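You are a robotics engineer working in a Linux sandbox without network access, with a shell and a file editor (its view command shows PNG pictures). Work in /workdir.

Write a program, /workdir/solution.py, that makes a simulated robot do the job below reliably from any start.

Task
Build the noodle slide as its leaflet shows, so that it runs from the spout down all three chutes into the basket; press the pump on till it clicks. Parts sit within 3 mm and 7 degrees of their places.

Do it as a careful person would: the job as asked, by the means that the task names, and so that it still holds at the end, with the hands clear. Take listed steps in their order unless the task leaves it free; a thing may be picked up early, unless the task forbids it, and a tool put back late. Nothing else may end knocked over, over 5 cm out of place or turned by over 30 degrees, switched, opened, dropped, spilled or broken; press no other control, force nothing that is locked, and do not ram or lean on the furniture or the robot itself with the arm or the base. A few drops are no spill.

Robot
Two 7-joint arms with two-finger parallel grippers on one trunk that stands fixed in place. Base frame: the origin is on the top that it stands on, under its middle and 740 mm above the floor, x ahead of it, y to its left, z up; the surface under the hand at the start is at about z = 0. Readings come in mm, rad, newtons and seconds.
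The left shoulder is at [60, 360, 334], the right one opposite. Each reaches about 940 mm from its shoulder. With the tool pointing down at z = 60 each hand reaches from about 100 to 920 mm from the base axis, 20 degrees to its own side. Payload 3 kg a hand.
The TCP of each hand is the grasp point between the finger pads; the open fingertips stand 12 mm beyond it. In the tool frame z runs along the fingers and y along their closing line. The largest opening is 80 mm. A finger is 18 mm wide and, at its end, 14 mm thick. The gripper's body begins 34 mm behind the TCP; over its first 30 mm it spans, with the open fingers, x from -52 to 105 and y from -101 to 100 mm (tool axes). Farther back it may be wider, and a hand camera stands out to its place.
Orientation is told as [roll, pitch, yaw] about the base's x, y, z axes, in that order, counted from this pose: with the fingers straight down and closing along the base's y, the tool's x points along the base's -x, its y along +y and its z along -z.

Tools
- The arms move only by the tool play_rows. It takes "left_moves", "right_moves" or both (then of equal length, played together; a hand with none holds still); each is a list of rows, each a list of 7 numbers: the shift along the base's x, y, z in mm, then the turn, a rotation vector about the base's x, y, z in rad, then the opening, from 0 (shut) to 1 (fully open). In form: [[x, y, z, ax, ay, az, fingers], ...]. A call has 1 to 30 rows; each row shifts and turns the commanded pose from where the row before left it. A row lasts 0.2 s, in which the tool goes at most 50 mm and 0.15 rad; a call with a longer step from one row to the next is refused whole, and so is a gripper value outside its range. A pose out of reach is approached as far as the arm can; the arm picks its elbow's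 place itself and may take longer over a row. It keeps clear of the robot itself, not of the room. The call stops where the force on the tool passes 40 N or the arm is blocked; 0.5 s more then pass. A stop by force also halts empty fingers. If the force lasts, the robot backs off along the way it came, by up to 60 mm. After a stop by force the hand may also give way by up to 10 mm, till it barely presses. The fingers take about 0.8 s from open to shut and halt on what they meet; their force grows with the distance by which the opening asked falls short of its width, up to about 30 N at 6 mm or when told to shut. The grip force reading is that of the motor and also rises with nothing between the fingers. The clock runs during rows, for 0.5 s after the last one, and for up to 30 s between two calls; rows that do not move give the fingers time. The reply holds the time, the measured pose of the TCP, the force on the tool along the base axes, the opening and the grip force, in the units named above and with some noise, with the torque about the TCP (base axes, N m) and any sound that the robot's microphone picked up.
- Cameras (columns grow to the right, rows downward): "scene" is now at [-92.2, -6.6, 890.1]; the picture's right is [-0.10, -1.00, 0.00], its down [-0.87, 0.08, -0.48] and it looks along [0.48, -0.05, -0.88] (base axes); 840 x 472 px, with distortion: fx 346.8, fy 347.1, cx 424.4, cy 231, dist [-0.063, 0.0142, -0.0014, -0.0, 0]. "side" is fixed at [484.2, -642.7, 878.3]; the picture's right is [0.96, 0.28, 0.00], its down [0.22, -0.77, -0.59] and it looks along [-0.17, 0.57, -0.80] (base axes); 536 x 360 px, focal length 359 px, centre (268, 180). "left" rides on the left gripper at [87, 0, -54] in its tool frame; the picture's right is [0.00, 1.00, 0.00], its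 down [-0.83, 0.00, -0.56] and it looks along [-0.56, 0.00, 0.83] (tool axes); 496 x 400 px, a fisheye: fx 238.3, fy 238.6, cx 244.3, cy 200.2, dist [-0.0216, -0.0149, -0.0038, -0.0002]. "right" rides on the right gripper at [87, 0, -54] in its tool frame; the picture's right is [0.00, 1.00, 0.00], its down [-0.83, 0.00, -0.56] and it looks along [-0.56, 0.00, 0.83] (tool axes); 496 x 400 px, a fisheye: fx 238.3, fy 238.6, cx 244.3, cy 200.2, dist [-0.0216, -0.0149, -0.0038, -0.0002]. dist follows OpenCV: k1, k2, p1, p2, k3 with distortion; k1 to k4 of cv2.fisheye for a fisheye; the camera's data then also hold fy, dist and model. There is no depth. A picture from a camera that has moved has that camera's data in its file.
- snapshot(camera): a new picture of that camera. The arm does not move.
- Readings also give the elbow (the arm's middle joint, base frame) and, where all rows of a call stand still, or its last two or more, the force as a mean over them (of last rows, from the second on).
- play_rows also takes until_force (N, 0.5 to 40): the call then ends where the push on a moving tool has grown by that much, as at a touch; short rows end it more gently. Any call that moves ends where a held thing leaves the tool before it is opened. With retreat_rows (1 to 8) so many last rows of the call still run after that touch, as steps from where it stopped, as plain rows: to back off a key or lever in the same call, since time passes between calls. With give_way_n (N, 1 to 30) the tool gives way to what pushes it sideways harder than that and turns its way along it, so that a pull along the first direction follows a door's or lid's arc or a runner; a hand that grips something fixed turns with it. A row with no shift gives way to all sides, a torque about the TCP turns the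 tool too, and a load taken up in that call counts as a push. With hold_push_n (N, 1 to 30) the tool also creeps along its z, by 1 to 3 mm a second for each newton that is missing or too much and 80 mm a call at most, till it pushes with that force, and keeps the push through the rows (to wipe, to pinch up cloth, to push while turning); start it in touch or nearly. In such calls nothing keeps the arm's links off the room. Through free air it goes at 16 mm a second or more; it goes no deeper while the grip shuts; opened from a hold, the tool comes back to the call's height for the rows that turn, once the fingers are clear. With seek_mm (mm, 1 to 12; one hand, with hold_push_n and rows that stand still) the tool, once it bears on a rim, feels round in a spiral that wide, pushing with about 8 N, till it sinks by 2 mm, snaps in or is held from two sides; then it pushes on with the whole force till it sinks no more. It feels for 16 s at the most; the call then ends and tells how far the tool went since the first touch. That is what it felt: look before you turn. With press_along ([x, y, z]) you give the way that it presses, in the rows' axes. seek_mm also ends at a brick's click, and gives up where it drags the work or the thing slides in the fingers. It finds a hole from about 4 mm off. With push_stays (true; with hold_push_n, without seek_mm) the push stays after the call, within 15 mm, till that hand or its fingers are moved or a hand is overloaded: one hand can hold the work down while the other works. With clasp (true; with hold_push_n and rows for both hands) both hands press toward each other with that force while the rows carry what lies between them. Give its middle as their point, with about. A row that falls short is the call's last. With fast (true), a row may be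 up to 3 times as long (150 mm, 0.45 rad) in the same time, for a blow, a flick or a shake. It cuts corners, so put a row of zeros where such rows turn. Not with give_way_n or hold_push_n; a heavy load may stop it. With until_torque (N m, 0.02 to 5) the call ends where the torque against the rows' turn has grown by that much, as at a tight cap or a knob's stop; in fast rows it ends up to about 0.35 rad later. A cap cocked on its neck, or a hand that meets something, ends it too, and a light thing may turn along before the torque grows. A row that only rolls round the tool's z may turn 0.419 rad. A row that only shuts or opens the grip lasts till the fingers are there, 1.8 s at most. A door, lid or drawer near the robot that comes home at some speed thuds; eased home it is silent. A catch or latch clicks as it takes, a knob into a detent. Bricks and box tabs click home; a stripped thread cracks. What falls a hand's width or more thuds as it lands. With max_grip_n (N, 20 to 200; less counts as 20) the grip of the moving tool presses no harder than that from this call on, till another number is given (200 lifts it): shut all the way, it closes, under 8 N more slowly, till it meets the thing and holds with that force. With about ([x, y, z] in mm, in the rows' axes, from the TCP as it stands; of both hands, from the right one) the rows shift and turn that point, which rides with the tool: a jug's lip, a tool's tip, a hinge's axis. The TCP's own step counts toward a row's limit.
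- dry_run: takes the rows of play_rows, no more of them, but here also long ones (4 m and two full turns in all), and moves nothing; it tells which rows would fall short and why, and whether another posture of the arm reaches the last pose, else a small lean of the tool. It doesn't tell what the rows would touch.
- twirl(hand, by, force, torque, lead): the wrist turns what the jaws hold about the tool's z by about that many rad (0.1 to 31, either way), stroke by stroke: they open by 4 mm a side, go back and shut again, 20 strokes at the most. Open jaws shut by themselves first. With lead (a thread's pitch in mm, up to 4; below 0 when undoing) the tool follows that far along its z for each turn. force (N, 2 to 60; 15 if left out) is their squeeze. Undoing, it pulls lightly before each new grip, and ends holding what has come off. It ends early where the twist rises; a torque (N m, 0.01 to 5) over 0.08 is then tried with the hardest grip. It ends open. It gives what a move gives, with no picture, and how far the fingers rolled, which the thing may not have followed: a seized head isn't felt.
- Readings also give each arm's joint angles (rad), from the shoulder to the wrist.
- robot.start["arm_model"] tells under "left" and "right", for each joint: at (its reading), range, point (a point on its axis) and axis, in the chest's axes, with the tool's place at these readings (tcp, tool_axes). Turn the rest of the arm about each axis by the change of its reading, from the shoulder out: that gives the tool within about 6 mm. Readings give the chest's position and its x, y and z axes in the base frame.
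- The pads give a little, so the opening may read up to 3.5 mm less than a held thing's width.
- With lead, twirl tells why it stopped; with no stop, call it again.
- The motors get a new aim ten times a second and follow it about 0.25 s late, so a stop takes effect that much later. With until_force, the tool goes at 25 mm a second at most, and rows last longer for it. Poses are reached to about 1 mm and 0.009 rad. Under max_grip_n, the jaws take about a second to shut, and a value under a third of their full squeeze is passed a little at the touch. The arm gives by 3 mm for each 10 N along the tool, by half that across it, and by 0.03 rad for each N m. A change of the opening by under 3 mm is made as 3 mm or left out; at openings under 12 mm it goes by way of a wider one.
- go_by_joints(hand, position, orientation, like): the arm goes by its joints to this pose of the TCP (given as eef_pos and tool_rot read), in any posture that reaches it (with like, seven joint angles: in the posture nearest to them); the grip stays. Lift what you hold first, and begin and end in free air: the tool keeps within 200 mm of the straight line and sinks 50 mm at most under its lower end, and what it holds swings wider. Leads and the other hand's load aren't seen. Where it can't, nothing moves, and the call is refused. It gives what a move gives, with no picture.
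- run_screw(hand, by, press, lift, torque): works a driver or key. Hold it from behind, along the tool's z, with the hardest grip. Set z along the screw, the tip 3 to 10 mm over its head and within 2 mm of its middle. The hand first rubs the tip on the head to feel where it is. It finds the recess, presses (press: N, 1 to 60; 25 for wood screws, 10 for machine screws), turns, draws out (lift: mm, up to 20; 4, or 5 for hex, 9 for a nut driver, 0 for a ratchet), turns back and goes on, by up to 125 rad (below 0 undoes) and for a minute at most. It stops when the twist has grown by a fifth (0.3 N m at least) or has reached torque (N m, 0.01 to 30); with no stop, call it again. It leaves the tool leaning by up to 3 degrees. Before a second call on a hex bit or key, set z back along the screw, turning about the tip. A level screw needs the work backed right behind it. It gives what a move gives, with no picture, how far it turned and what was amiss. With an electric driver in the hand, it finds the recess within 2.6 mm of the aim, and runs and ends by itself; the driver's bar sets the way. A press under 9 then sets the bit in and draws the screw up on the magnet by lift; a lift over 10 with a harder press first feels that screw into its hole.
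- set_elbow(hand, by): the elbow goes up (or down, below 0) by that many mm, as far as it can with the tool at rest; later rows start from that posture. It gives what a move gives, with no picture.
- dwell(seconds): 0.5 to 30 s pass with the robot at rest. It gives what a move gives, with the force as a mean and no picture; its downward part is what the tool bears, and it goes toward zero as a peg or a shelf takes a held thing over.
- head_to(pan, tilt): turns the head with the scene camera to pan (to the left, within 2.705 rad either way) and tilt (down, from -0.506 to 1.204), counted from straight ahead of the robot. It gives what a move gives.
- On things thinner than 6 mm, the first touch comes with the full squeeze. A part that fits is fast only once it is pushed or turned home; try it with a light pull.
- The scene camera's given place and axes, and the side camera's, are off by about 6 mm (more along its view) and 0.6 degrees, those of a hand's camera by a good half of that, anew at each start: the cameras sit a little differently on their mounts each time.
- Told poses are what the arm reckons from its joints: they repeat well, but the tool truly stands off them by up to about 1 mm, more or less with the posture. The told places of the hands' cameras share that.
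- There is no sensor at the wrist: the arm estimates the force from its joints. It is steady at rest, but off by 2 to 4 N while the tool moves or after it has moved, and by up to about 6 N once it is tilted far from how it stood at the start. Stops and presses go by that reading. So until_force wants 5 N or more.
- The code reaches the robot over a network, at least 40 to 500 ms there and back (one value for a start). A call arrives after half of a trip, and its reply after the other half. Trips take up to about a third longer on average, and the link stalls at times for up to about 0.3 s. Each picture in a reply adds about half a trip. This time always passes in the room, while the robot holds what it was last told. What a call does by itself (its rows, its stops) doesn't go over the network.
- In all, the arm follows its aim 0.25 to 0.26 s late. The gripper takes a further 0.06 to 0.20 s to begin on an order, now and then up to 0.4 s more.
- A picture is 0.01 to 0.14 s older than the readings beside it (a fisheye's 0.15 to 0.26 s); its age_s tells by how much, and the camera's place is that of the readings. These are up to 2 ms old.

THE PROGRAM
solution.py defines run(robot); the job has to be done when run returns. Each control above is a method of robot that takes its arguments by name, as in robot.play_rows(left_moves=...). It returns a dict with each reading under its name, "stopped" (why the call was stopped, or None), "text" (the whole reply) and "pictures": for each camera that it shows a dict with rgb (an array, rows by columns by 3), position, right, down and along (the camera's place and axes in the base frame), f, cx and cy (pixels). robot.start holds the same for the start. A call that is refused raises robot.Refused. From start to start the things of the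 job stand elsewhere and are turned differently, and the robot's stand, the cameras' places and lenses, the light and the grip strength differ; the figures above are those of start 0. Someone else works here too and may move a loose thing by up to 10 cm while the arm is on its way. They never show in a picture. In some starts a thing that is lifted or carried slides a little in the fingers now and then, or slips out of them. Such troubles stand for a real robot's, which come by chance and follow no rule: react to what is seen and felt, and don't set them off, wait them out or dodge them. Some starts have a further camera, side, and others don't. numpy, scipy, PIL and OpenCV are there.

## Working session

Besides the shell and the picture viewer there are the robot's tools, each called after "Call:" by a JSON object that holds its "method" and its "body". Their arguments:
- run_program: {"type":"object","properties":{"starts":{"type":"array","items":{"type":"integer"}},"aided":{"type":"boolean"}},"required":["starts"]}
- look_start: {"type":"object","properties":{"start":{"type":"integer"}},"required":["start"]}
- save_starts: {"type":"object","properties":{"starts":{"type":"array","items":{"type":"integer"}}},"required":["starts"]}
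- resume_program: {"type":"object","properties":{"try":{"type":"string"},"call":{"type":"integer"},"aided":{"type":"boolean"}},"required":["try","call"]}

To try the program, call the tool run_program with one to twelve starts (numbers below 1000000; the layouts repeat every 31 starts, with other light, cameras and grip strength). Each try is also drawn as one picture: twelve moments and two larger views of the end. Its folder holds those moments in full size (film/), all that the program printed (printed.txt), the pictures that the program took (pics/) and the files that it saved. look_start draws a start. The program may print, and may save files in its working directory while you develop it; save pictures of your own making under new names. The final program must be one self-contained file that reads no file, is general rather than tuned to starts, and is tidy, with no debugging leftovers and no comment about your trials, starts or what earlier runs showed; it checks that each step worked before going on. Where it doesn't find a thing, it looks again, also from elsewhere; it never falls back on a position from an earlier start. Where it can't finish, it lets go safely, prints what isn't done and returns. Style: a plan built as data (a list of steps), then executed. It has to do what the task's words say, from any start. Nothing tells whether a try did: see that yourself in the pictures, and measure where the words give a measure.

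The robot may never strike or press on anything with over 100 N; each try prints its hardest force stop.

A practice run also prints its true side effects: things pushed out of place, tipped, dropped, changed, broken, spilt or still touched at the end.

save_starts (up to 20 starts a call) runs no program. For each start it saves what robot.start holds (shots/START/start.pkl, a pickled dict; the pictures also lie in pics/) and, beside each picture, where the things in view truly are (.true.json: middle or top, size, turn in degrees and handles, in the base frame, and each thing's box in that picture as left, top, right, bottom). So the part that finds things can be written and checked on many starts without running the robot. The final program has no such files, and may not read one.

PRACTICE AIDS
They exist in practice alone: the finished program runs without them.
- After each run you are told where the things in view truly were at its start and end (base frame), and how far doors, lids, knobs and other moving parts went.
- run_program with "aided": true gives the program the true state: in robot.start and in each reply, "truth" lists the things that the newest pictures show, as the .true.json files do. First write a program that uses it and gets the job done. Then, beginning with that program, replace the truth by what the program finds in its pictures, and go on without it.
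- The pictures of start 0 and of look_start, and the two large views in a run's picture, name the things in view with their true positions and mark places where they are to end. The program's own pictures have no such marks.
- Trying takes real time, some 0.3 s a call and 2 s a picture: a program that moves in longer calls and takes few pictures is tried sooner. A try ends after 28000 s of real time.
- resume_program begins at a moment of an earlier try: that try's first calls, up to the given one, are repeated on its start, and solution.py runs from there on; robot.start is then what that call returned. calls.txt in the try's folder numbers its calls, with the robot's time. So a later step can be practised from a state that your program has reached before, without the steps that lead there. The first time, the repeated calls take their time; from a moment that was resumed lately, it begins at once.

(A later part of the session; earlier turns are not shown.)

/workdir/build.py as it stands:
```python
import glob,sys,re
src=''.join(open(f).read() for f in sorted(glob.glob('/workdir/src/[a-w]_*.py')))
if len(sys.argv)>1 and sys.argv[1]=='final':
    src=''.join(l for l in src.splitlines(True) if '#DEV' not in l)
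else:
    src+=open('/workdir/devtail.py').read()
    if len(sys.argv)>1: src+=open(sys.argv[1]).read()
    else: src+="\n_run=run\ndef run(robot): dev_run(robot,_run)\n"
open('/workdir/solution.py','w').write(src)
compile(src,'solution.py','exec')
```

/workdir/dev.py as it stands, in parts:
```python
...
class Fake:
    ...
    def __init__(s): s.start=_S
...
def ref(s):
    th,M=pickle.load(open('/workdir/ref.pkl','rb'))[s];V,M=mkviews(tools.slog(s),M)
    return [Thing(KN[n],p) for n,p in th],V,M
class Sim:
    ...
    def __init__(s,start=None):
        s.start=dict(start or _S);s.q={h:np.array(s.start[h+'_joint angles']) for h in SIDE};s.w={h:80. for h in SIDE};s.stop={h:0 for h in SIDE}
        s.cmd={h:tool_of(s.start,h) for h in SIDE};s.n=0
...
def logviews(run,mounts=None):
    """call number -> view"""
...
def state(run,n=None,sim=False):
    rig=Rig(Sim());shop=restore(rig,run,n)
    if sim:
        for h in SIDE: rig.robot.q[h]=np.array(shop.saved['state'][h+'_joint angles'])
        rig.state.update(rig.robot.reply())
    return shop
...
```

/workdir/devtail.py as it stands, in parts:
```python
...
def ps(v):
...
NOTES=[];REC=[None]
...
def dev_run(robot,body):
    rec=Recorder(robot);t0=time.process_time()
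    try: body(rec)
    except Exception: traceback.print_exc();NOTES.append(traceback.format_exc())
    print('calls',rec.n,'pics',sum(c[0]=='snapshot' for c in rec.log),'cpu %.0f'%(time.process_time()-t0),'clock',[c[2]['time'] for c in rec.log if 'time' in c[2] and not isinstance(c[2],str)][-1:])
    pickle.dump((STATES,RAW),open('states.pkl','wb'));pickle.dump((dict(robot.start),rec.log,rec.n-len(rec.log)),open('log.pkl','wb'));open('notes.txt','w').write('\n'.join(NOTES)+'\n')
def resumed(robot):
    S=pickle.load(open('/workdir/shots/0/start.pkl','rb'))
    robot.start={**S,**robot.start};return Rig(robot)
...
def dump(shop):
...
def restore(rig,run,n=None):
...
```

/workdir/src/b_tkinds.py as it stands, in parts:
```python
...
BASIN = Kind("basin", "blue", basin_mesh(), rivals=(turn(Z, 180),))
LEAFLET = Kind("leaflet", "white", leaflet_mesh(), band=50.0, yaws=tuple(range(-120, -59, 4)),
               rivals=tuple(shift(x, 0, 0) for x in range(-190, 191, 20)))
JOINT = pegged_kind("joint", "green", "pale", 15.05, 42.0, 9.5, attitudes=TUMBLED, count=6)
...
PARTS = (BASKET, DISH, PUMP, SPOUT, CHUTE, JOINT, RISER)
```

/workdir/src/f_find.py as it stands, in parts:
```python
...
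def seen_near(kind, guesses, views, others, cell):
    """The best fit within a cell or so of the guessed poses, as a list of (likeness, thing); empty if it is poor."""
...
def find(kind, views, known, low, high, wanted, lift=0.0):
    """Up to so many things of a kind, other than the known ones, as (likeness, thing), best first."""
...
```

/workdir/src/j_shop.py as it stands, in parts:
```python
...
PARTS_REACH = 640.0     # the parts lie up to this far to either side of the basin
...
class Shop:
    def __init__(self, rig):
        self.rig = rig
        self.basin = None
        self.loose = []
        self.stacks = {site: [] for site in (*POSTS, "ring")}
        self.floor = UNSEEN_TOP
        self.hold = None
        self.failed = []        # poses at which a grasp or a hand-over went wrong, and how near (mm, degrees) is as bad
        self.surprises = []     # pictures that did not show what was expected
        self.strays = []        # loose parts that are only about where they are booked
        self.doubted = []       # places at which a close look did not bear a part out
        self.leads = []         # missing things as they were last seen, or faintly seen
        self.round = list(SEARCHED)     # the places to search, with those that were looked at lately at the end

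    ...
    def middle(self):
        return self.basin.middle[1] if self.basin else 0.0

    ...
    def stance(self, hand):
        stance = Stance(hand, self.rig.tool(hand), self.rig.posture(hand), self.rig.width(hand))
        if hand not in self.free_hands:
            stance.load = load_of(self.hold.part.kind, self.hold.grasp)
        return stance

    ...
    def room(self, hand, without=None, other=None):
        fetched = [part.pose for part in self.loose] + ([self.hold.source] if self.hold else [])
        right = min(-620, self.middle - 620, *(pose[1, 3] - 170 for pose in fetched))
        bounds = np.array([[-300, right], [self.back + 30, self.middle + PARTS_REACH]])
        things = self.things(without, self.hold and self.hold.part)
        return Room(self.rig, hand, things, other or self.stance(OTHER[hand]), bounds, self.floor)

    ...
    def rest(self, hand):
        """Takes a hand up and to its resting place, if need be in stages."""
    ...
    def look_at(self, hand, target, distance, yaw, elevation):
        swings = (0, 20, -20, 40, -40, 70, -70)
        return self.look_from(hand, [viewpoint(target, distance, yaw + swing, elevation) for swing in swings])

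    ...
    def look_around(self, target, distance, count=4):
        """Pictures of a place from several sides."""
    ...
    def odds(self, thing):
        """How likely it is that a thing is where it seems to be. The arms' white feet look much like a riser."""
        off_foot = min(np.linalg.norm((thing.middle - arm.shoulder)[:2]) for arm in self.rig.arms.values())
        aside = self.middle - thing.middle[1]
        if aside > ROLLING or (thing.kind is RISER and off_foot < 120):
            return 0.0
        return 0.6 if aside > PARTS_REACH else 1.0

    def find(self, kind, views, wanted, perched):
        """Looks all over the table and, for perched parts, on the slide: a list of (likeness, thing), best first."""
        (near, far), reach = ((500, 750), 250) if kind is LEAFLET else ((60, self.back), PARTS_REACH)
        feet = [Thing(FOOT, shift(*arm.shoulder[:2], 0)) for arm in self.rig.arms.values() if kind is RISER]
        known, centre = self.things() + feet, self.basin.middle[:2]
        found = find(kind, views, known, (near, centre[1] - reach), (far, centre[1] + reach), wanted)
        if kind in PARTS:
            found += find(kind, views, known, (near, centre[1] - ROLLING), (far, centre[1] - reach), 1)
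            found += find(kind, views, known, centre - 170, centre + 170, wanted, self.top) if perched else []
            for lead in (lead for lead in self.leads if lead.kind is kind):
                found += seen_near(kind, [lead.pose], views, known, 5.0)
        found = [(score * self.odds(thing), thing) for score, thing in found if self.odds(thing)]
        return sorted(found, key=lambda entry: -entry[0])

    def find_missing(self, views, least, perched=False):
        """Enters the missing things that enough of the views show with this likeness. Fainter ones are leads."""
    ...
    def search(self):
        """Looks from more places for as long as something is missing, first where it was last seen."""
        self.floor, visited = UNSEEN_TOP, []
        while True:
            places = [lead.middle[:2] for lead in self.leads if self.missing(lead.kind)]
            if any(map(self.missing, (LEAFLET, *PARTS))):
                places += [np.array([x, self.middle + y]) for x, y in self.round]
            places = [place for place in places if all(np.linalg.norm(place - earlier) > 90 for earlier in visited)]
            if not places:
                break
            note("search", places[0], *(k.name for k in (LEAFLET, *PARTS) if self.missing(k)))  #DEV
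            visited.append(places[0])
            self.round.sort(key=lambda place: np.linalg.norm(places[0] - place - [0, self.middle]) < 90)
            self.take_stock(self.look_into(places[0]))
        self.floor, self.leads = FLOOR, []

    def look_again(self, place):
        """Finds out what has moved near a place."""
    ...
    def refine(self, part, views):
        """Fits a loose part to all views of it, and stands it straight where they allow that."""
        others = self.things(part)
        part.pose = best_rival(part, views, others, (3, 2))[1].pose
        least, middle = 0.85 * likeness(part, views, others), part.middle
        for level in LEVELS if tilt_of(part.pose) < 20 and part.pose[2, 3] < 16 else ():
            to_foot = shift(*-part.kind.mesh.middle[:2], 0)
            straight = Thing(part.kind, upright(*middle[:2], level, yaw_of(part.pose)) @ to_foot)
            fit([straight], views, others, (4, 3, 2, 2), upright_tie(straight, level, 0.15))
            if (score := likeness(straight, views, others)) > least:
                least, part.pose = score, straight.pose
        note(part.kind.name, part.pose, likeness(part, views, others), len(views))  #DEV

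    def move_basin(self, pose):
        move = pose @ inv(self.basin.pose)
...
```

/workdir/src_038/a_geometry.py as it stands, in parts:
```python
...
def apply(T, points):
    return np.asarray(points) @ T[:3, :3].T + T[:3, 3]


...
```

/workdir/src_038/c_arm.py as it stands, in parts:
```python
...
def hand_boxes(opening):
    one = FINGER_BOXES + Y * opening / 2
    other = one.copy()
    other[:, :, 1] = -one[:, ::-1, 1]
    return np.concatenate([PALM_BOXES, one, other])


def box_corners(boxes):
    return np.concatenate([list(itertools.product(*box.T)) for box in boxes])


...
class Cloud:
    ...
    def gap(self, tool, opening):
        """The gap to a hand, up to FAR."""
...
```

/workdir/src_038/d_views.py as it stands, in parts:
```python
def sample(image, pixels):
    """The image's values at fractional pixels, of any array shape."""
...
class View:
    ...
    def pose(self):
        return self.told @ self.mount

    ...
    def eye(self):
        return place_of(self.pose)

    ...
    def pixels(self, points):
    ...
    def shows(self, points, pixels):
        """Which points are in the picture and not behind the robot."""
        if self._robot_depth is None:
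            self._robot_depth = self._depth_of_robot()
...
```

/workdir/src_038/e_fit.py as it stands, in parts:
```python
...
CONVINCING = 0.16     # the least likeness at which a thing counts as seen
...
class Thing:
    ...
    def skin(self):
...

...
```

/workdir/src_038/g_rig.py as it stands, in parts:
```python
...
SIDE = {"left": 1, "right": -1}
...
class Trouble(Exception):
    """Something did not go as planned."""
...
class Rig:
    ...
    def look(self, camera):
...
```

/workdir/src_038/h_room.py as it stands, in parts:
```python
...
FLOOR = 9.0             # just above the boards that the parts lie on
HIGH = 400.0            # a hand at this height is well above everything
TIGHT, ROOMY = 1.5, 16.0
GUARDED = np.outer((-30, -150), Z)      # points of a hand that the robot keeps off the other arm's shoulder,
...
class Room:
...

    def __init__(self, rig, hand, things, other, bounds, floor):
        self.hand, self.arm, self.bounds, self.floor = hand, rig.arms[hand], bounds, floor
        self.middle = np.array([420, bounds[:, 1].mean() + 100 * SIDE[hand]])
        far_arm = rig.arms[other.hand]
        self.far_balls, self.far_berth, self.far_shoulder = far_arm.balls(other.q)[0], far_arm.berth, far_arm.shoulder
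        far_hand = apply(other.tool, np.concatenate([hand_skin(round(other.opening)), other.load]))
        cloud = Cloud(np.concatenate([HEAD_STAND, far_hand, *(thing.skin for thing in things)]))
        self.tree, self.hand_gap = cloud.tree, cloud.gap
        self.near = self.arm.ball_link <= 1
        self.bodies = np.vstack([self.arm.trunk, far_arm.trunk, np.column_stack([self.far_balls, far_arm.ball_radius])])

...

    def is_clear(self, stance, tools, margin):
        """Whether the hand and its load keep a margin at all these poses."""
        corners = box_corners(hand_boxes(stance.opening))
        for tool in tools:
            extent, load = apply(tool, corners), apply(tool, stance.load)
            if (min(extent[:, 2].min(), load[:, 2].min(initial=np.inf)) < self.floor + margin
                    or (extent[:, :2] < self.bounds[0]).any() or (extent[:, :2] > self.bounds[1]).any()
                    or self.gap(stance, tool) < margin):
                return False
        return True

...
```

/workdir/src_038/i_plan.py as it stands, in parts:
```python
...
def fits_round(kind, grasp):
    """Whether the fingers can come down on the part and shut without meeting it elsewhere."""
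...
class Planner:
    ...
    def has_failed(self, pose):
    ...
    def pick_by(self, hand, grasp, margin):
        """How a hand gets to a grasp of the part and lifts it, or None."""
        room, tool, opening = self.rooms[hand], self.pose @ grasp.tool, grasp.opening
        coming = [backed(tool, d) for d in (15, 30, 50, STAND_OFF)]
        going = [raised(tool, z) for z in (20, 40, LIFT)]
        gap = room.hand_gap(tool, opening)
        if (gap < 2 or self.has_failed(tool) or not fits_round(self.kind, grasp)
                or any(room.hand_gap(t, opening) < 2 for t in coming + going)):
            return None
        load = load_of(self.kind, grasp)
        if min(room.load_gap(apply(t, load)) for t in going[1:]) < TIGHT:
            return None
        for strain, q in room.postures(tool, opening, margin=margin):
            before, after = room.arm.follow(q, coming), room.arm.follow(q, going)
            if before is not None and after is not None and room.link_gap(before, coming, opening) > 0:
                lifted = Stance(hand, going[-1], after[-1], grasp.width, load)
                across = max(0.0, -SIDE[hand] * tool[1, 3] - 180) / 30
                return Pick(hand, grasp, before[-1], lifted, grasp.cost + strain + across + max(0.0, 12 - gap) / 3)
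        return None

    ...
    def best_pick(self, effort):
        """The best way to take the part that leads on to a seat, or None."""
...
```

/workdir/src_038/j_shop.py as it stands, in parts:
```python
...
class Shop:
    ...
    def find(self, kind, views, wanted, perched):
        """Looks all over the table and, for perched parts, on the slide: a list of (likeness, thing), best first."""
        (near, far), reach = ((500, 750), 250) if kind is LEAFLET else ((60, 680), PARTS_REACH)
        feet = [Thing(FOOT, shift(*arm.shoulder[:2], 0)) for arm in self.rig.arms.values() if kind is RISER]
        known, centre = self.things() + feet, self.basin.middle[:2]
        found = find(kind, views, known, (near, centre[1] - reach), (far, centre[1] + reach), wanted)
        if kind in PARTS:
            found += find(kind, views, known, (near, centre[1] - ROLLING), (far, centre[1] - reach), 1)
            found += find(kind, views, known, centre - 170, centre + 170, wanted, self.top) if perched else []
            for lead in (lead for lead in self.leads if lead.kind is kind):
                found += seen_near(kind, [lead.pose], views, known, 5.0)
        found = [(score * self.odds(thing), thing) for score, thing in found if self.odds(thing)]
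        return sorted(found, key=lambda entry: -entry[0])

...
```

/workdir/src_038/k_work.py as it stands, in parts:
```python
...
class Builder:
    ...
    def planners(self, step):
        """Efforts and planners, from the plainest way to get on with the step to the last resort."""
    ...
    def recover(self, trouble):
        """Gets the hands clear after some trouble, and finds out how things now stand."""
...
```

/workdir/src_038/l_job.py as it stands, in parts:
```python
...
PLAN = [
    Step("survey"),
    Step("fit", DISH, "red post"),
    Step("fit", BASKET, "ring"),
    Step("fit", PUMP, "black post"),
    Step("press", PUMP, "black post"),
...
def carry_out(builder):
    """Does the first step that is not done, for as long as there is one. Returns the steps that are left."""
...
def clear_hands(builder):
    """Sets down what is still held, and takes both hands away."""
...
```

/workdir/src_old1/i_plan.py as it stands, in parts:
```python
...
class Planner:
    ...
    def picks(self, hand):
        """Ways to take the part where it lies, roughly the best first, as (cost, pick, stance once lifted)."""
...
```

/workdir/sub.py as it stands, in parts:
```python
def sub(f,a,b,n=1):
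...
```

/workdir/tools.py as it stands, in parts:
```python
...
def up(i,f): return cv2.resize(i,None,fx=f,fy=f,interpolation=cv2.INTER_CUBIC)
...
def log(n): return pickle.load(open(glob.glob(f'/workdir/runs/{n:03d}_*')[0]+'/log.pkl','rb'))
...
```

```bash
cd /workdir; export OMP_NUM_THREADS=1 OPENBLAS_NUM_THREADS=1; sed -n 1,75p src/d_views.py; python - <<'E'
from dev import *
import cv2
T=[]
for s in range(0,31):
    im=cv2.imread(glob.glob(f'shots/{s}/pics/*scene.png')[0]);T.append(cv2.resize(im,(252,142),interpolation=cv2.INTER_AREA))
T.append(0*T[0])
cv2.imwrite('tmp/a.png',np.vstack([np.hstack(T[i:i+4]) for i in range(0,32,4)]))
E
```

```text
def sample(image, pixels):
    """The image's values at fractional pixels, of any array shape."""
    flat = np.asarray(pixels, np.float32).reshape(-1, 2)
    width = min(len(flat) + 1, 4096)
    padded = np.resize(flat, (len(flat) // width + 1, width, 2))
    values = cv2.remap(image, padded, None, cv2.INTER_LINEAR, borderMode=cv2.BORDER_REPLICATE)
    return values.reshape(-1, *image.shape[2:])[:len(flat)].reshape(pixels.shape[:-1] + image.shape[2:])


def box_depth(eye, rays, boxes):
    """How far unit rays go till they meet one of the boxes."""
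    depth = np.full(len(rays), np.inf)
    for box in boxes:
        reach = (box - eye)[:, None] / (rays + 1e-9)
        enter, leave = reach.min(axis=0).max(axis=1), reach.max(axis=0).min(axis=1)
        depth = np.where((enter < leave) & (enter > 0), np.minimum(depth, enter), depth)
    return depth


def ball_depth(eye, rays, centres, radii):
    """How far unit rays go till they meet one of the balls."""
    offsets = centres - eye
    along = rays @ offsets.T
    inside = radii ** 2 - np.sum(offsets ** 2, axis=1) + along ** 2
    met = (inside > 0) & (along > 0)
    return np.where(met, along - np.sqrt(np.abs(inside)), np.inf).min(axis=1, initial=np.inf)


class View:
    """A picture, where it was taken from, and what the robot itself hides in it."""

    def __init__(self, picture, told, mount, hands, balls, pads):
        self.rgb = np.asarray(picture["rgb"], np.float32)
        self.told, self.mount = told, mount
        self.hands, self.balls, self.pads = hands, balls, pads
        self.focal = np.array([picture["f"], picture.get("fy", picture["f"])])
        self.centre = np.array([picture["cx"], picture["cy"]]) - 0.5
        self.fisheye = picture.get("model") == "fisheye"
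        self.distortion = np.array(picture.get("dist", np.zeros(5)), float)
        self.colours = colour_maps(self.rgb)
        self._robot_depth = None

    @property
    def pose(self):
        return self.told @ self.mount

    @property
    def eye(self):
        return place_of(self.pose)

    def match(self, colour, pixels):
        """How well the picture fits a colour at these pixels, from 0 to 1."""
        return sample(self.colours[colour], pixels) / np.float32(255)

    def pixels(self, points):
        pose = self.pose
        x, y, z = np.moveaxis((points - place_of(pose)) @ pose[:3, :3], -1, 0)
        k = self.distortion
        if self.fisheye:
            r = np.hypot(x, y) + 1e-9
            t = np.arctan2(r, z)
            t2 = np.minimum(t * t, 1.7)
            scale = t * (1 + t2 * (k[0] + t2 * (k[1] + t2 * (k[2] + t2 * k[3])))) / r
            u, v = x * scale, y * scale
        else:
            a, b = x / np.maximum(z, 1.0), y / np.maximum(z, 1.0)
            r2 = np.minimum(a * a + b * b, 4.0)
            scale = 1 + r2 * (k[0] + r2 * (k[1] + r2 * k[4]))
            u = a * scale + 2 * k[2] * a * b + k[3] * (r2 + 2 * a * a)
            v = b * scale + 2 * k[3] * a * b + k[2] * (r2 + 2 * b * b)
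        return np.stack([u, v], axis=-1) * self.focal + self.centre

    def rays(self, pixels):
```

View /workdir/tmp/a.png

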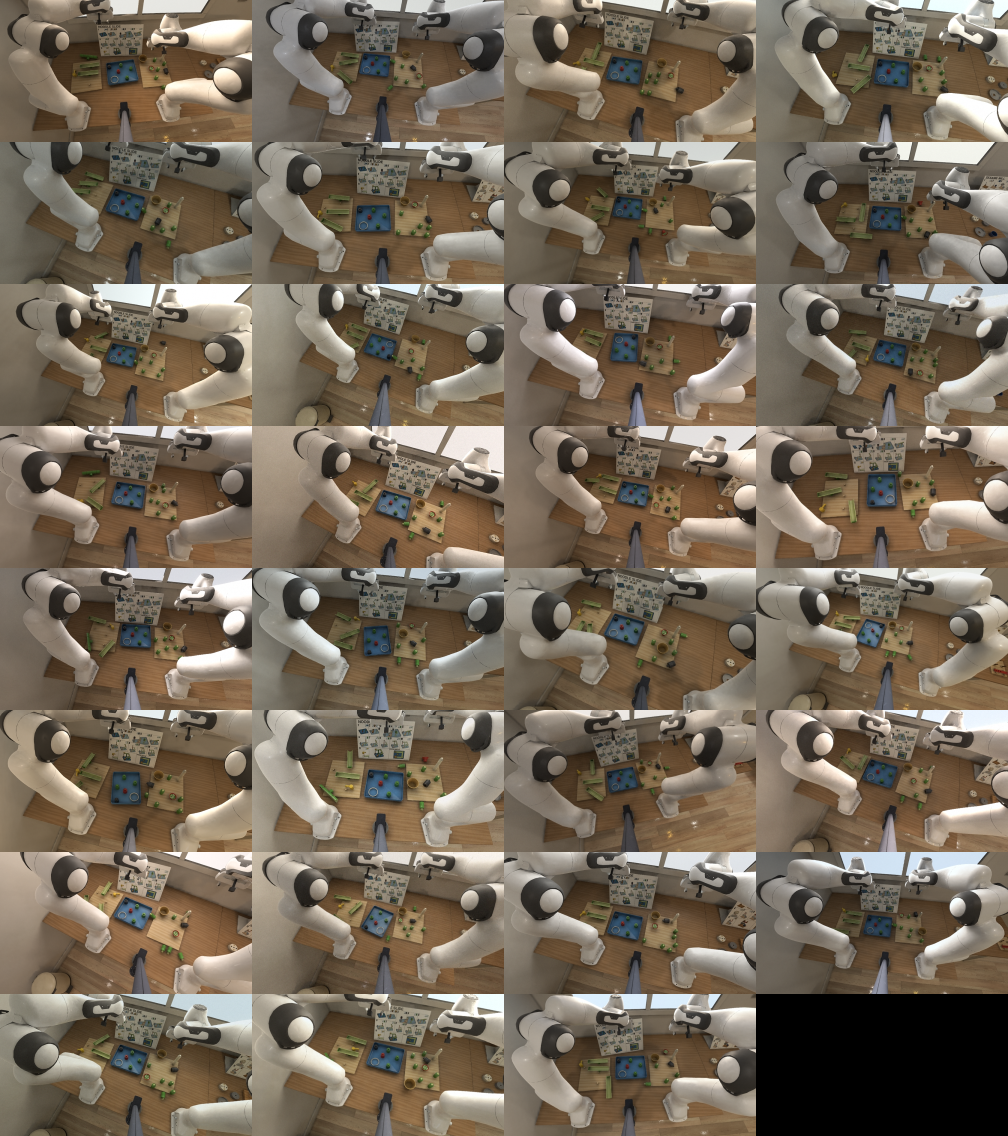

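```bash
cd /workdir; export OMP_NUM_THREADS=1 OPENBLAS_NUM_THREADS=1; python - <<'E'
from dev import *
res=[]
for s in range(0,31):
    try: th,V,M=ref(s)
    except Exception as e: print(s,e);continue
    back=max(t.skin[:,0].max() for t in th if t.kind is LEAFLET);mid=[t for t in th if t.kind is BASIN][0].middle[1]
    # wall foot: strongest colour change along x at z=0, over the views
    xs=np.arange(740,860,1.);ys=mid-np.arange(330,520,10.)
    P=np.stack(np.meshgrid(xs,ys,[0.],indexing='ij'),-1)[:,:,0];tot=np.zeros(len(xs));n=0
    for v in V:
        if v.cam=='scene':continue
        px=v.pixels(P.reshape(-1,3));ok=v.shows(P.reshape(-1,3),px).reshape(P.shape[:2]).all(0)
        if ok.sum()<5: continue
        c=np.log(sample(v.rgb,px)+8).reshape(*P.shape[:2],3);d=(c[...,0]-c[...,2])[:,ok].mean(1)
        tot+=np.gradient(ndimage.gaussian_filter1d(d,2));n+=1
    res.append((s,round(back),xs[tot.argmin()] if n else None,n))
print(res)
E
```

```text
1 1
2 2
4 4
5 list index out of range
7 7
8 8
10 10
11 list index out of range
12 12
13 13
15 15
16 16
17 17
19 19
20 20
22 22
25 25
26 26
27 27
28 28
29 29
[(0, 734, np.float64(783.0), 3), (3, 697, np.float64(783.0), 3), (6, 708, np.float64(784.0), 3), (9, 714, np.float64(783.0), 3), (14, 726, np.float64(786.0), 3), (18, 708, np.float64(783.0), 3), (21, 699, np.float64(784.0), 4), (23, 716, np.float64(784.0), 2), (24, 716, np.float64(783.0), 3), (30, 727, np.float64(782.0), 3)]
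```

```bash
cd /workdir; export OMP_NUM_THREADS=1 OPENBLAS_NUM_THREADS=1; python - <<'E'
from dev import *
shop=state('041_start319');V=logviews('041_start319',shop.rig.mounts)
print([(k,v.cam,v.eye.round().tolist(),v.pose[:3,2].round(1).tolist()) for k,v in V.items()])
T=[]
J=np.array([785,-163,15.])
ks=[k for k,v in V.items() if v.shows(J,v.pixels(J))]
print(ks)
for k in ks[:6]:
    v=V[k];im=up(v.rgb.astype('u1').copy(),2)
    for (x,z),col in (((800,0),(255,0,0)),((785,0),(0,255,255)),((800,200),(255,255,0)),((760,200),(0,0,255))):
        for y in range(-500,0,25):
            p=v.pixels(np.array([x,y,z],float))*2+.5
            cv2.circle(im,tuple(int(a) for a in p),1,col,-1)
    c=(v.pixels(J)*2).astype(int);x0=int(np.clip(c[0]-230,0,992-460));y0=int(np.clip(c[1]-120,0,800-400))
    T.append(im[y0:y0+400,x0:x0+460][::-1,::-1])
while len(T)%3:T.append(0*T[0])
cv2.imwrite('tmp/a.png',np.vstack([np.hstack(T[i:i+3]) for i in range(0,len(T),3)])[...,::-1])
E
```

```text
[(391, 'left', [298.0, 311.0, 275.0], [0.1, -0.5, -0.9]), (395, 'left', [297.0, 156.0, 366.0], [0.3, -0.0, -1.0]), (397, 'left', [234.0, 30.0, 276.0], [0.3, 0.4, -0.9]), (401, 'left', [317.0, 333.0, 306.0], [0.1, 0.5, -0.8]), (403, 'left', [268.0, 465.0, 319.0], [0.5, -0.0, -0.9]), (405, 'left', [296.0, 465.0, 399.0], [0.0, -0.0, -1.0]), (409, 'left', [480.0, 548.0, 313.0], [-0.4, -0.3, -0.9]), (414, 'right', [296.0, -4.0, 270.0], [0.1, 0.5, -0.9]), (416, 'right', [297.0, 153.0, 362.0], [0.3, 0.0, -1.0]), (420, 'right', [235.0, 276.0, 272.0], [0.3, -0.4, -0.9]), (424, 'right', [259.0, -49.0, 302.0], [0.3, -0.5, -0.8]), (426, 'right', [269.0, -157.0, 314.0], [0.5, 0.0, -0.9]), (430, 'right', [295.0, -158.0, 395.0], [-0.0, 0.0, -1.0]), (432, 'right', [478.0, -242.0, 308.0], [-0.4, 0.3, -0.9]), (436, 'left',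 [338.0, -8.0, 357.0], [-0.0, 0.5, -0.9]), (438, 'left', [179.0, 155.0, 357.0], [0.5, 0.0, -0.9]), (440, 'left', [341.0, 313.0, 357.0], [-0.0, -0.5, -0.9]), (442, 'left', [500.0, 150.0, 357.0], [-0.5, 0.0, -0.9])]
[397, 403, 420, 424, 426, 440]
```

View /workdir/tmp/a.png

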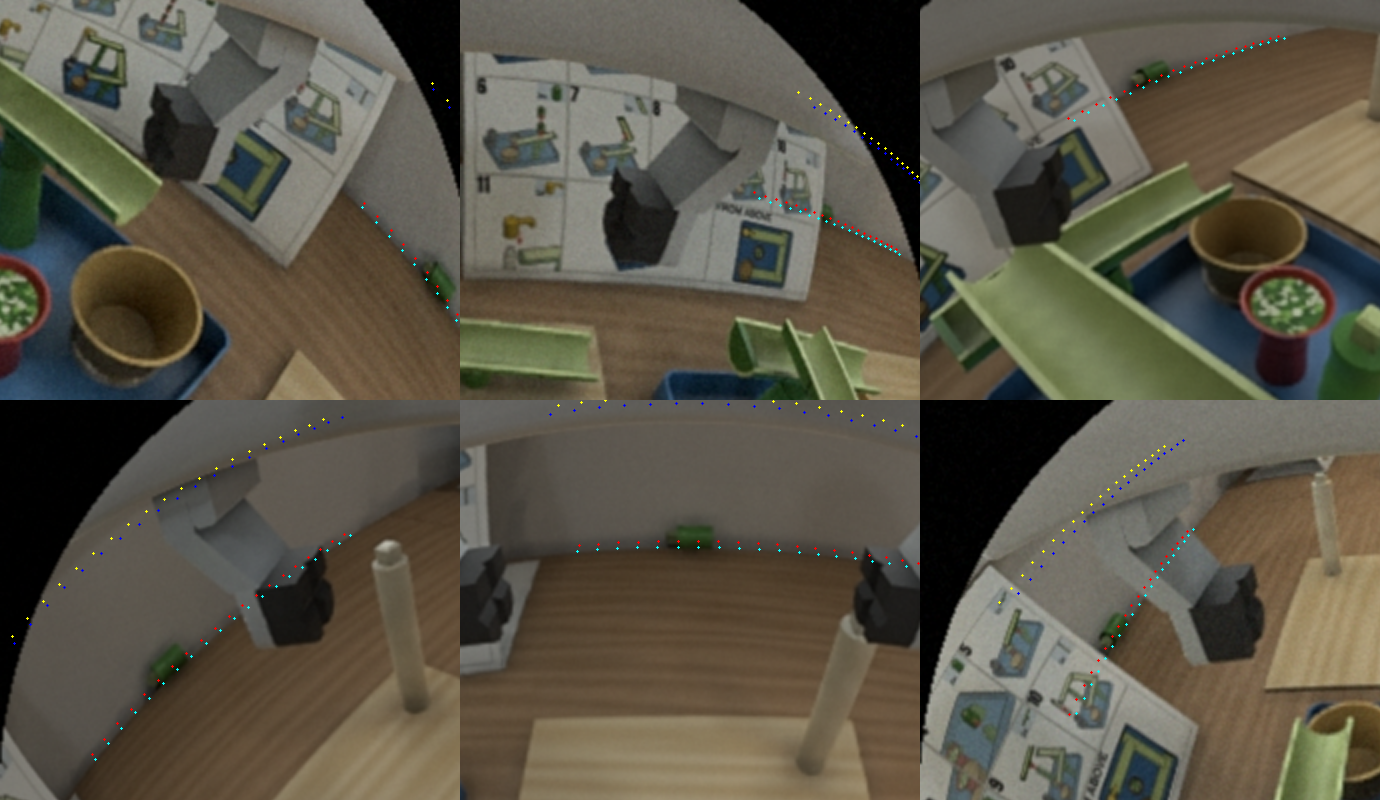

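```bash
cd /workdir; export OMP_NUM_THREADS=1 OPENBLAS_NUM_THREADS=1; cat > e_res.py <<'E'
def run(robot):
    def body(rec):
        rec.n=444;shop=restore(resumed(rec),'041_start319');B=Builder(shop)
        shop.loose=[t for t in shop.loose if t.kind is not JOINT]
        shop.look_at('right',(790,-200,230),350,0,25)
        shop.look_at('right',(790,-200,230),300,30,-5)
        shop.look_at('right',(790,-200,230),300,0,45)
        shop.look_around(np.array([785,-163,20.]),320)
        shop.rest('right');shop.rig.look('scene');dump(shop)
    dev_run(robot,body)
E
python build.py e_res.py
```

```text
(no output)
```

Call:
{"method": "resume_program", "body": {"try": "041_start319", "call": 444}}

```text
start 319: the program ran to its end; ended at 1037 s after 16 calls; force stops 0; side effects: none; picture: runs/042_start319/film.png
truly, at the start (base frame, mm): noodle slide basin middle [339.0, 153.0, 25.0], turned 89.0 degrees; bamboo joint middle [163.0, -268.0, 15.0], turned -98.0 degrees; bamboo chute middle [217.0, 420.0, 32.0], turned -42.0 degrees; bamboo joint middle [273.0, -5.0, 27.0], turned 67.0 degrees; bamboo joint middle [252.0, -84.0, 36.0], turned -40.0 degrees; bamboo chute middle [360.0, 436.0, 32.0], turned -92.0 degrees; bamboo joint middle [250.0, -277.0, 36.0], turned 83.0 degrees; bamboo joint middle [546.0, -246.0, 15.0], turned -89.0 degrees; bamboo joint middle [303.0, -178.0, 36.0], turned -60.0 degrees; bamboo chute middle [460.0, 432.0, 32.0], turned -92.0 degrees; noodle basket middle [527.0, -152.0, 30.0], turned 82.0 degrees; spring onion dish middle [382.0, -142.0, 25.0], turned 48.0 degrees; riser pipe middle [465.0, -255.0, 85.0], turned -90.0 degrees; water spout middle [433.0, 574.0, 26.0], turned -152.0 degrees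; water pump middle [197.0, -175.0, 28.0], turned -151.0 degrees; noodle slide leaflet middle [651.0, 221.0, 133.0], turned -92.0 degrees
truly, at the end (base frame, mm): noodle slide basin middle [339.0, 153.0, 25.0], turned 89.0 degrees; bamboo joint middle [270.0, 156.0, 106.0], turned 0.0 degrees; bamboo chute middle [323.0, 243.0, 144.0], turned -2.0 degrees; bamboo joint middle [270.0, 156.0, 64.0], turned -90.0 degrees; bamboo joint middle [410.0, 189.0, 64.0], turned -1.0 degrees; bamboo chute middle [410.0, 190.0, 102.0], turned -91.0 degrees; bamboo joint middle [324.0, 243.0, 106.0], turned -91.0 degrees; bamboo joint middle [785.0, -163.0, 15.0], turned -1.0 degrees; bamboo joint middle [324.0, 243.0, 64.0], turned 89.0 degrees; bamboo chute middle [460.0, 432.0, 32.0], turned -92.0 degrees; noodle basket middle [400.0, 76.0, 29.0], turned 2.0 degrees; spring onion dish middle [331.0, 123.0, 53.0], turned 88.0 degrees; riser pipe middle [465.0, -255.0, 85.0], turned -90.0 degrees; water spout middle [433.0, 574.0, 26.0], turned -152.0 degrees; water pump middle [268.0, 46.0, 66.0], turned -1.0 degrees
calls 460 pics 6 cpu 1 clock [1036.3]
```

```bash
cd /workdir; export OMP_NUM_THREADS=1 OPENBLAS_NUM_THREADS=1; python - <<'E'
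from dev import *
shop=state('041_start319');V=logviews('042_start319',shop.rig.mounts)
print([(k,v.cam,v.eye.round().tolist(),v.pose[:3,2].round(1).tolist()) for k,v in V.items()])
T=[]
for k,v in V.items():
    f=1 if v.cam=='scene' else 1
    im=v.rgb.astype('u1').copy()
    for (x,z),col in (((800,200),(255,0,0)),((760,200),(0,255,255)),((800,250),(255,255,0)),((760,250),(0,0,255))):
        for y in range(-400,0,25):
            p=v.pixels(np.array([x,y,z],float))+.5
            cv2.circle(im,tuple(int(a) for a in p),1,col,-1)
    if v.cam=='scene': im=cv2.resize(im[:200,300:548],(496,400))
    else: im=im[::-1,::-1]
    T.append(im)
while len(T)%3:T.append(0*T[0])
cv2.imwrite('tmp/a.png',np.vstack([np.hstack(T[i:i+3]) for i in range(0,len(T),3)])[...,::-1])
E
```

```text
[(447, 'right', [475.0, -201.0, 372.0], [0.9, 0.0, -0.4]), (451, 'right', [535.0, -346.0, 199.0], [0.9, 0.5, 0.1]), (453, 'right', [578.0, -201.0, 435.0], [0.7, 0.0, -0.7]), (455, 'right', [599.0, -55.0, 252.0], [0.6, -0.3, -0.7]), (457, 'right', [600.0, -270.0, 252.0], [0.6, 0.3, -0.7]), (460, 'scene', [-96.0, 16.0, 888.0], [0.4, 0.1, -0.9])]
```

View /workdir/tmp/a.png

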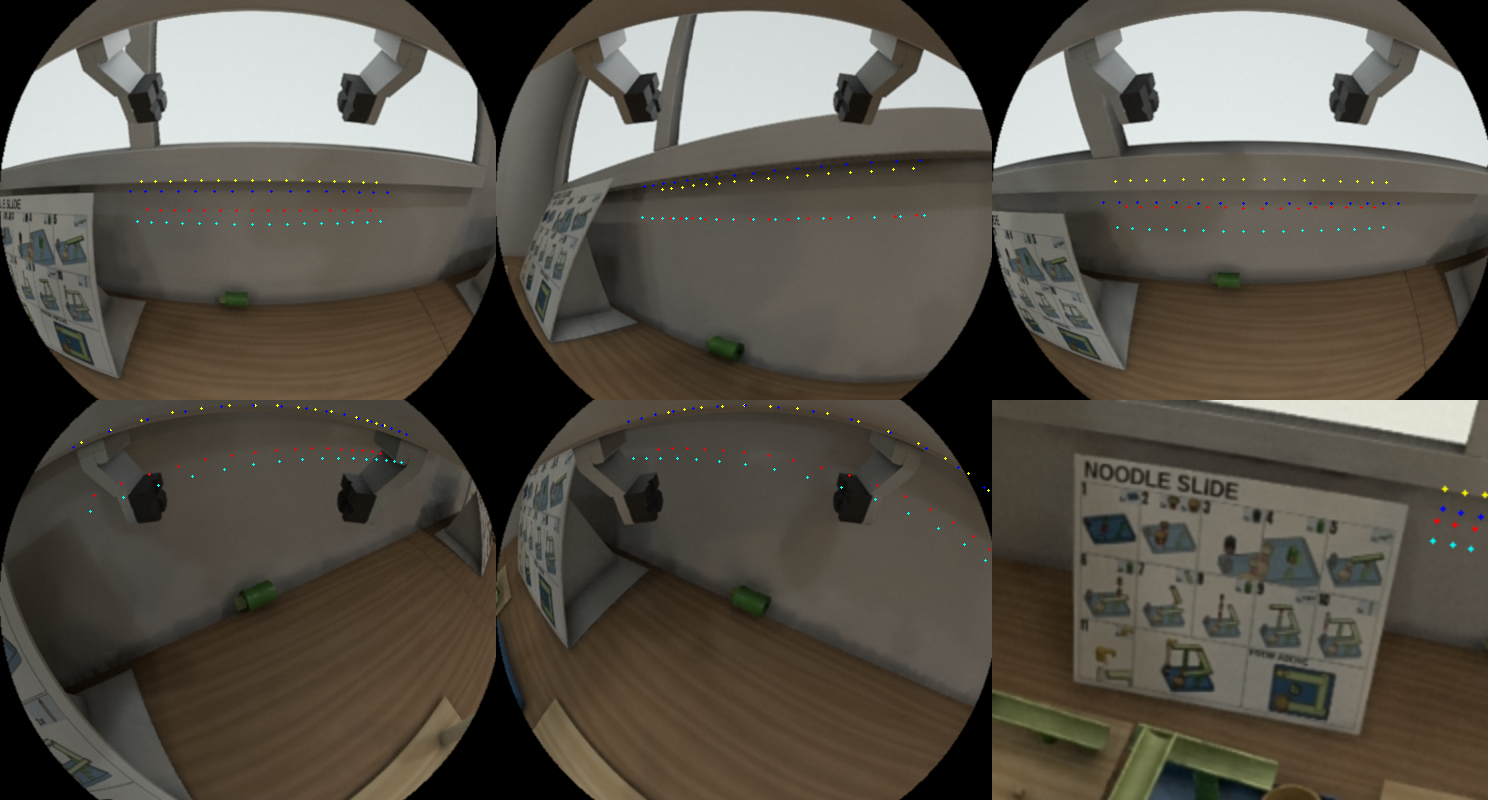

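```bash
cd /workdir; export OMP_NUM_THREADS=1 OPENBLAS_NUM_THREADS=1; cp -r src src_040; python - <<'E'
from sub import *
sub('h_room','''TIGHT, ROOMY''','''LEDGE = 200.0           # lower than this, a hand is well under the window's ledge
TIGHT, ROOMY''')
sub('h_room','''    def __init__(self, rig, hand, things, other, bounds, floor):
        self.hand, self.arm, self.bounds, self.floor = hand, rig.arms[hand], bounds, floor
''','''    def __init__(self, rig, hand, things, other, bounds, wall, floor):
        self.hand, self.arm, self.bounds, self.wall, self.floor = hand, rig.arms[hand], bounds, wall, floor
''')
sub('h_room','''    def is_clear(self, stance, tools, margin):
        """Whether the hand and its load keep a margin at all these poses."""
        corners = box_corners(hand_boxes(stance.opening))
        for tool in tools:
            extent, load = apply(tool, corners), apply(tool, stance.load)
            if (min(extent[:, 2].min(), load[:, 2].min(initial=np.inf)) < self.floor + margin
                    or (extent[:, :2] < self.bounds[0]).any() or (extent[:, :2] > self.bounds[1]).any()
                    or self.gap(stance, tool) < margin):
''','''    def within(self, points):
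        """Whether points are within the bounds, which reach to the wall under the window's ledge."""
        (near, right), (far, left), (x, y, z) = *self.bounds, points.T
        return np.all((near < x) & (x < np.where(z < LEDGE, max(far, self.wall), far)) & (right < y) & (y < left))

    def is_clear(self, stance, tools, margin):
        """Whether the hand and its load keep a margin at all these poses."""
        corners = box_corners(hand_boxes(stance.opening))
        for tool in tools:
            extent, load = apply(tool, corners), apply(tool, stance.load)
            if (min(extent[:, 2].min(), load[:, 2].min(initial=np.inf)) < self.floor + margin
                    or not self.within(extent) or self.gap(stance, tool) < margin):
''')
sub('i_plan','''        if (gap < 2 or self.has_failed(tool) or not fits_round(self.kind, grasp)
''','''        if (gap < 2 or not room.within(apply(tool, box_corners(hand_boxes(opening))))
                or self.has_failed(tool) or not fits_round(self.kind, grasp)
''')
sub('j_shop','''        self.hold = None
        self.failed''','''        self.wall = 0.0         # it is at least this far ahead, as parts that have rolled there tell
        self.hold = None
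        self.failed''')
sub('j_shop','''bounds, self.floor)''','''bounds, self.wall, self.floor)''')
sub('j_shop','''        return 0.6 if aside > PARTS_REACH else 1.0''','''        return 0.6 if thing.kind in PARTS and (aside > PARTS_REACH or thing.middle[0] > self.back) else 1.0''')
sub('j_shop','''else ((60, self.back), PARTS_REACH)''','''else ((60, 680), PARTS_REACH)''')
sub('j_shop','''(far, centre[1] - reach), 1)
''','''(far, centre[1] - reach), 1)
            found += find(kind, views, known, (far, centre[1] - reach), (self.back + 100, centre[1] + reach), 1)
''')
sub('j_shop','''                least, part.pose = score, straight.pose
''','''                least, part.pose = score, straight.pose
        if part.middle[0] > self.back:
            self.wall = part.skin[:, 0].max() - 1
''')
E
cat > w1.py <<'E'
from dev import *
shop=state('041_start319',sim=True);V=logviews('041_start319',shop.rig.mounts);V2=logviews('042_start319',shop.rig.mounts)
shop.loose=[t for t in shop.loose if t.kind is not JOINT]
for name,views in (('survey',list(V.values())[:14]),('slide',list(V.values())[14:]),('close',[V2[455],V2[457]]),('all',list(V2.values())[:5])):
    for k in PARTS:
        t=time.time();r=shop.find(k,views,1,name=='slide')
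        print(name,k.name,[(round(s,2),ps(t.pose)) for s,t in r],round(time.time()-t,1))
E
python w1.py
```

```text
survey basket [] 1.0
survey dish [] 0.1
survey pump [(np.float64(0.17), '(783.9 739.0 25.5 y144.0 t55.5)'), (np.float64(0.13), '(799.1 493.7 14.3 y83.3 t82.7)'), (np.float64(0.13), '(818.2 704.9 1.6 y80.6 t66.7)'), (np.float64(0.11), '(795.2 671.3 16.4 y123.0 t67.4)')] 6.7
survey spout [] 0.2
survey chute [(np.float64(0.1), '(808.4 -189.5 -27.1 y-24.2 t25.2)')] 6.2
survey joint [(np.float64(0.21), '(782.5 -190.0 16.0 y117.9 t88.0)')] 7.6
survey riser [(np.float64(0.11), '(766.8 -562.9 24.6 y67.4 t103.2)'), (np.float64(0.11), '(788.5 727.4 11.5 y-67.0 t92.7)'), (np.float64(0.1), '(774.6 -194.3 19.1 y-101.5 t78.2)'), (np.float64(0.1), '(778.1 17.4 16.6 y-37.6 t95.5)')] 14.2
slide basket [] 0.3
slide dish [] 0.1
slide pump [] 5.9
slide spout [] 0.1
slide chute [] 0.6
slide joint [(np.float64(0.17), '(502.5 281.1 167.2 y-175.4 t40.4)')] 6.0
slide riser [(np.float64(0.13), '(162.1 -592.8 7.0 y156.8 t76.4)'), (np.float64(0.12), '(836.2 12.0 -11.9 y-98.7 t90.4)'), (np.float64(0.11), '(799.6 -116.4 4.1 y89.4 t92.3)'), (np.float64(0.11), '(46.1 -689.5 22.0 y74.2 t89.6)')] 6.1
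close basket [] 0.1
close dish [] 0.0
close pump [] 1.5
close spout [] 0.0
close chute [] 2.3
close joint [(np.float64(0.18), '(784.1 -192.3 14.7 y88.0 t90.3)')] 2.2
close riser [(np.float64(0.13), '(792.6 -375.6 6.8 y-122.8 t84.2)')] 1.2
all basket [] 0.2
all dish [] 0.0
all pump [] 6.0
all spout [] 0.0
all chute [] 4.5
all joint [(np.float64(0.17), '(783.0 -192.1 15.1 y89.9 t90.4)')] 0.9
all riser [(np.float64(0.11), '(792.9 -346.5 6.0 y82.2 t90.3)')] 6.8
```

```bash
cd /workdir; export OMP_NUM_THREADS=1 OPENBLAS_NUM_THREADS=1; python - <<'E'
from sub import *
sub('j_shop','''        return 0.6 if thing.kind in PARTS and (aside > PARTS_REACH or thing.middle[0] > self.back) else 1.0''','''        return 0.6 if aside > PARTS_REACH else 1.0''')
sub('j_shop','''            found += find(kind, views, known, (far, centre[1] - reach), (self.back + 100, centre[1] + reach), 1)
''','')
sub('j_shop','''                found += seen_near(kind, [lead.pose], views, known, 5.0)
''','''                found += seen_near(kind, [lead.pose], views, known, 5.0)
        if kind in self.lost:
            found += find(kind, views, known, (far, centre[1] - reach), (self.back + 100, centre[1] + reach), 1)
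''')
sub('j_shop','''        self.round = list''','''        self.lost = set()       # kinds that a whole search has not found, and that may have rolled to the wall
        self.round = list''')
sub('j_shop','''        self.floor, self.leads = FLOOR, []
''','''        self.floor, self.leads = FLOOR, []
        self.lost.update(filter(self.missing, PARTS))
''')
E
cat > w2.py <<'E'
from dev import *
import dev
shop=state('041_start319',sim=True);V=logviews('041_start319',shop.rig.mounts);V2=logviews('042_start319',shop.rig.mounts)
shop.loose=[t for t in shop.loose if t.kind is not JOINT];shop.lost.add(JOINT)
shop.find_missing(list(V2.values())[:5],CONVINCING);print(NOTES,shop.wall)
for h in SIDE: shop.rest(h)
B=Builder(shop);t=time.time()
for effort,planner in B.planners(PLAN[12]):
    n=sum(len(planner.picks(h,effort.fine,effort.rough)) for h in SIDE)
    pick=planner.best_pick(effort);print(planner.kind.name,effort,planner.clearing,n,bool(pick),round(time.time()-t))
    if pick:
        T=planner.pose@pick.grasp.tool;print(pick.hand,T,pick.grasp.width,pick.grasp.opening,apply(T,box_corners(hand_boxes(pick.grasp.opening))).max(0));break
E
python w2.py
```

```text
['joint (783.1 -192.1 15.1 y88.6 t90.4) 0.28 5'] 797.9766744350273
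joint Effort(lean=55, fine=False, hand_over=False, rough=False) False 0 False 0
joint Effort(lean=55, fine=False, hand_over=True, rough=False) False 0 False 0
joint Effort(lean=55, fine=True, hand_over=False, rough=False) False 0 False 1
joint Effort(lean=55, fine=True, hand_over=True, rough=False) False 0 False 1
joint Effort(lean=100, fine=True, hand_over=False, rough=False) False 0 False 1
joint Effort(lean=100, fine=True, hand_over=True, rough=False) False 0 False 1
joint Effort(lean=55, fine=False, hand_over=False, rough=False) False 0 False 1
joint Effort(lean=65, fine=True, hand_over=False, rough=False) False 0 False 1
joint Effort(lean=55, fine=False, hand_over=False, rough=False) True 0 False 2
joint Effort(lean=65, fine=True, hand_over=False, rough=False) True 0 False 2
joint Effort(lean=65, fine=True, hand_over=False, rough=True) True 10 True 7
right [[  -0.85   -0.21    0.49  763.65]
 [  -0.18    0.98    0.1  -173.7 ]
 [  -0.5     0.     -0.87   27.16]
 [   0.      0.      0.      1.  ]] 42.94900288567271 54.0 [790.13 -73.94 266.67]
```

```bash
cd /workdir; cat > e_res.py <<'E'
def run(robot):
    def body(rec):
        rec.n=444;shop=restore(resumed(rec),'041_start319');B=Builder(shop);B.surveyed=True
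        shop.loose=[t for t in shop.loose if t.kind is not JOINT]
        B.recover(Trouble('dropped'))
        print('left',len(carry_out(B)));clear_hands(B)
    dev_run(robot,body)
E
python build.py e_res.py
```

```text
(no output)
```

Call:
{"method": "resume_program", "body": {"try": "041_start319", "call": 444}}

```text
start 319: the program ran to its end; ended at 1834 s after 327 calls; force stops 0; side effects: none; picture: runs/043_start319/film.png
truly, at the start (base frame, mm): noodle slide basin middle [339.0, 153.0, 25.0], turned 89.0 degrees; bamboo joint middle [163.0, -268.0, 15.0], turned -98.0 degrees; bamboo chute middle [217.0, 420.0, 32.0], turned -42.0 degrees; bamboo joint middle [273.0, -5.0, 27.0], turned 67.0 degrees; bamboo joint middle [252.0, -84.0, 36.0], turned -40.0 degrees; bamboo chute middle [360.0, 436.0, 32.0], turned -92.0 degrees; bamboo joint middle [250.0, -277.0, 36.0], turned 83.0 degrees; bamboo joint middle [546.0, -246.0, 15.0], turned -89.0 degrees; bamboo joint middle [303.0, -178.0, 36.0], turned -60.0 degrees; bamboo chute middle [460.0, 432.0, 32.0], turned -92.0 degrees; noodle basket middle [527.0, -152.0, 30.0], turned 82.0 degrees; spring onion dish middle [382.0, -142.0, 25.0], turned 48.0 degrees; riser pipe middle [465.0, -255.0, 85.0], turned -90.0 degrees; water spout middle [433.0, 574.0, 26.0], turned -152.0 degrees; water pump middle [197.0, -175.0, 28.0], turned -151.0 degrees; noodle slide leaflet middle [651.0, 221.0, 133.0], turned -92.0 degrees
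truly, at the end (base frame, mm): noodle slide basin middle [339.0, 153.0, 25.0], turned 89.0 degrees; bamboo joint middle [270.0, 156.0, 106.0], turned 0.0 degrees; bamboo chute middle [323.0, 243.0, 144.0], turned -2.0 degrees; bamboo joint middle [270.0, 156.0, 64.0], turned -90.0 degrees; bamboo joint middle [410.0, 189.0, 64.0], turned -1.0 degrees; bamboo chute middle [410.0, 190.0, 102.0], turned -91.0 degrees; bamboo joint middle [324.0, 243.0, 106.0], turned -91.0 degrees; bamboo joint middle [269.0, 156.0, 148.0], turned -90.0 degrees; bamboo joint middle [324.0, 243.0, 64.0], turned 89.0 degrees; bamboo chute middle [269.0, 155.0, 186.0], turned 89.0 degrees; noodle basket middle [400.0, 76.0, 29.0], turned 2.0 degrees; spring onion dish middle [331.0, 123.0, 53.0], turned 88.0 degrees; riser pipe middle [268.0, 46.0, 158.0], turned -1.0 degrees; water spout middle [268.0, 64.0, 239.0], turned 88.0 degrees; water pump middle [268.0, 46.0, 66.0], turned -1.0 degrees
fit joint (third green post): no joint is to be seen
left 0
calls 771 pics 86 cpu 147 clock [1833.7]
```

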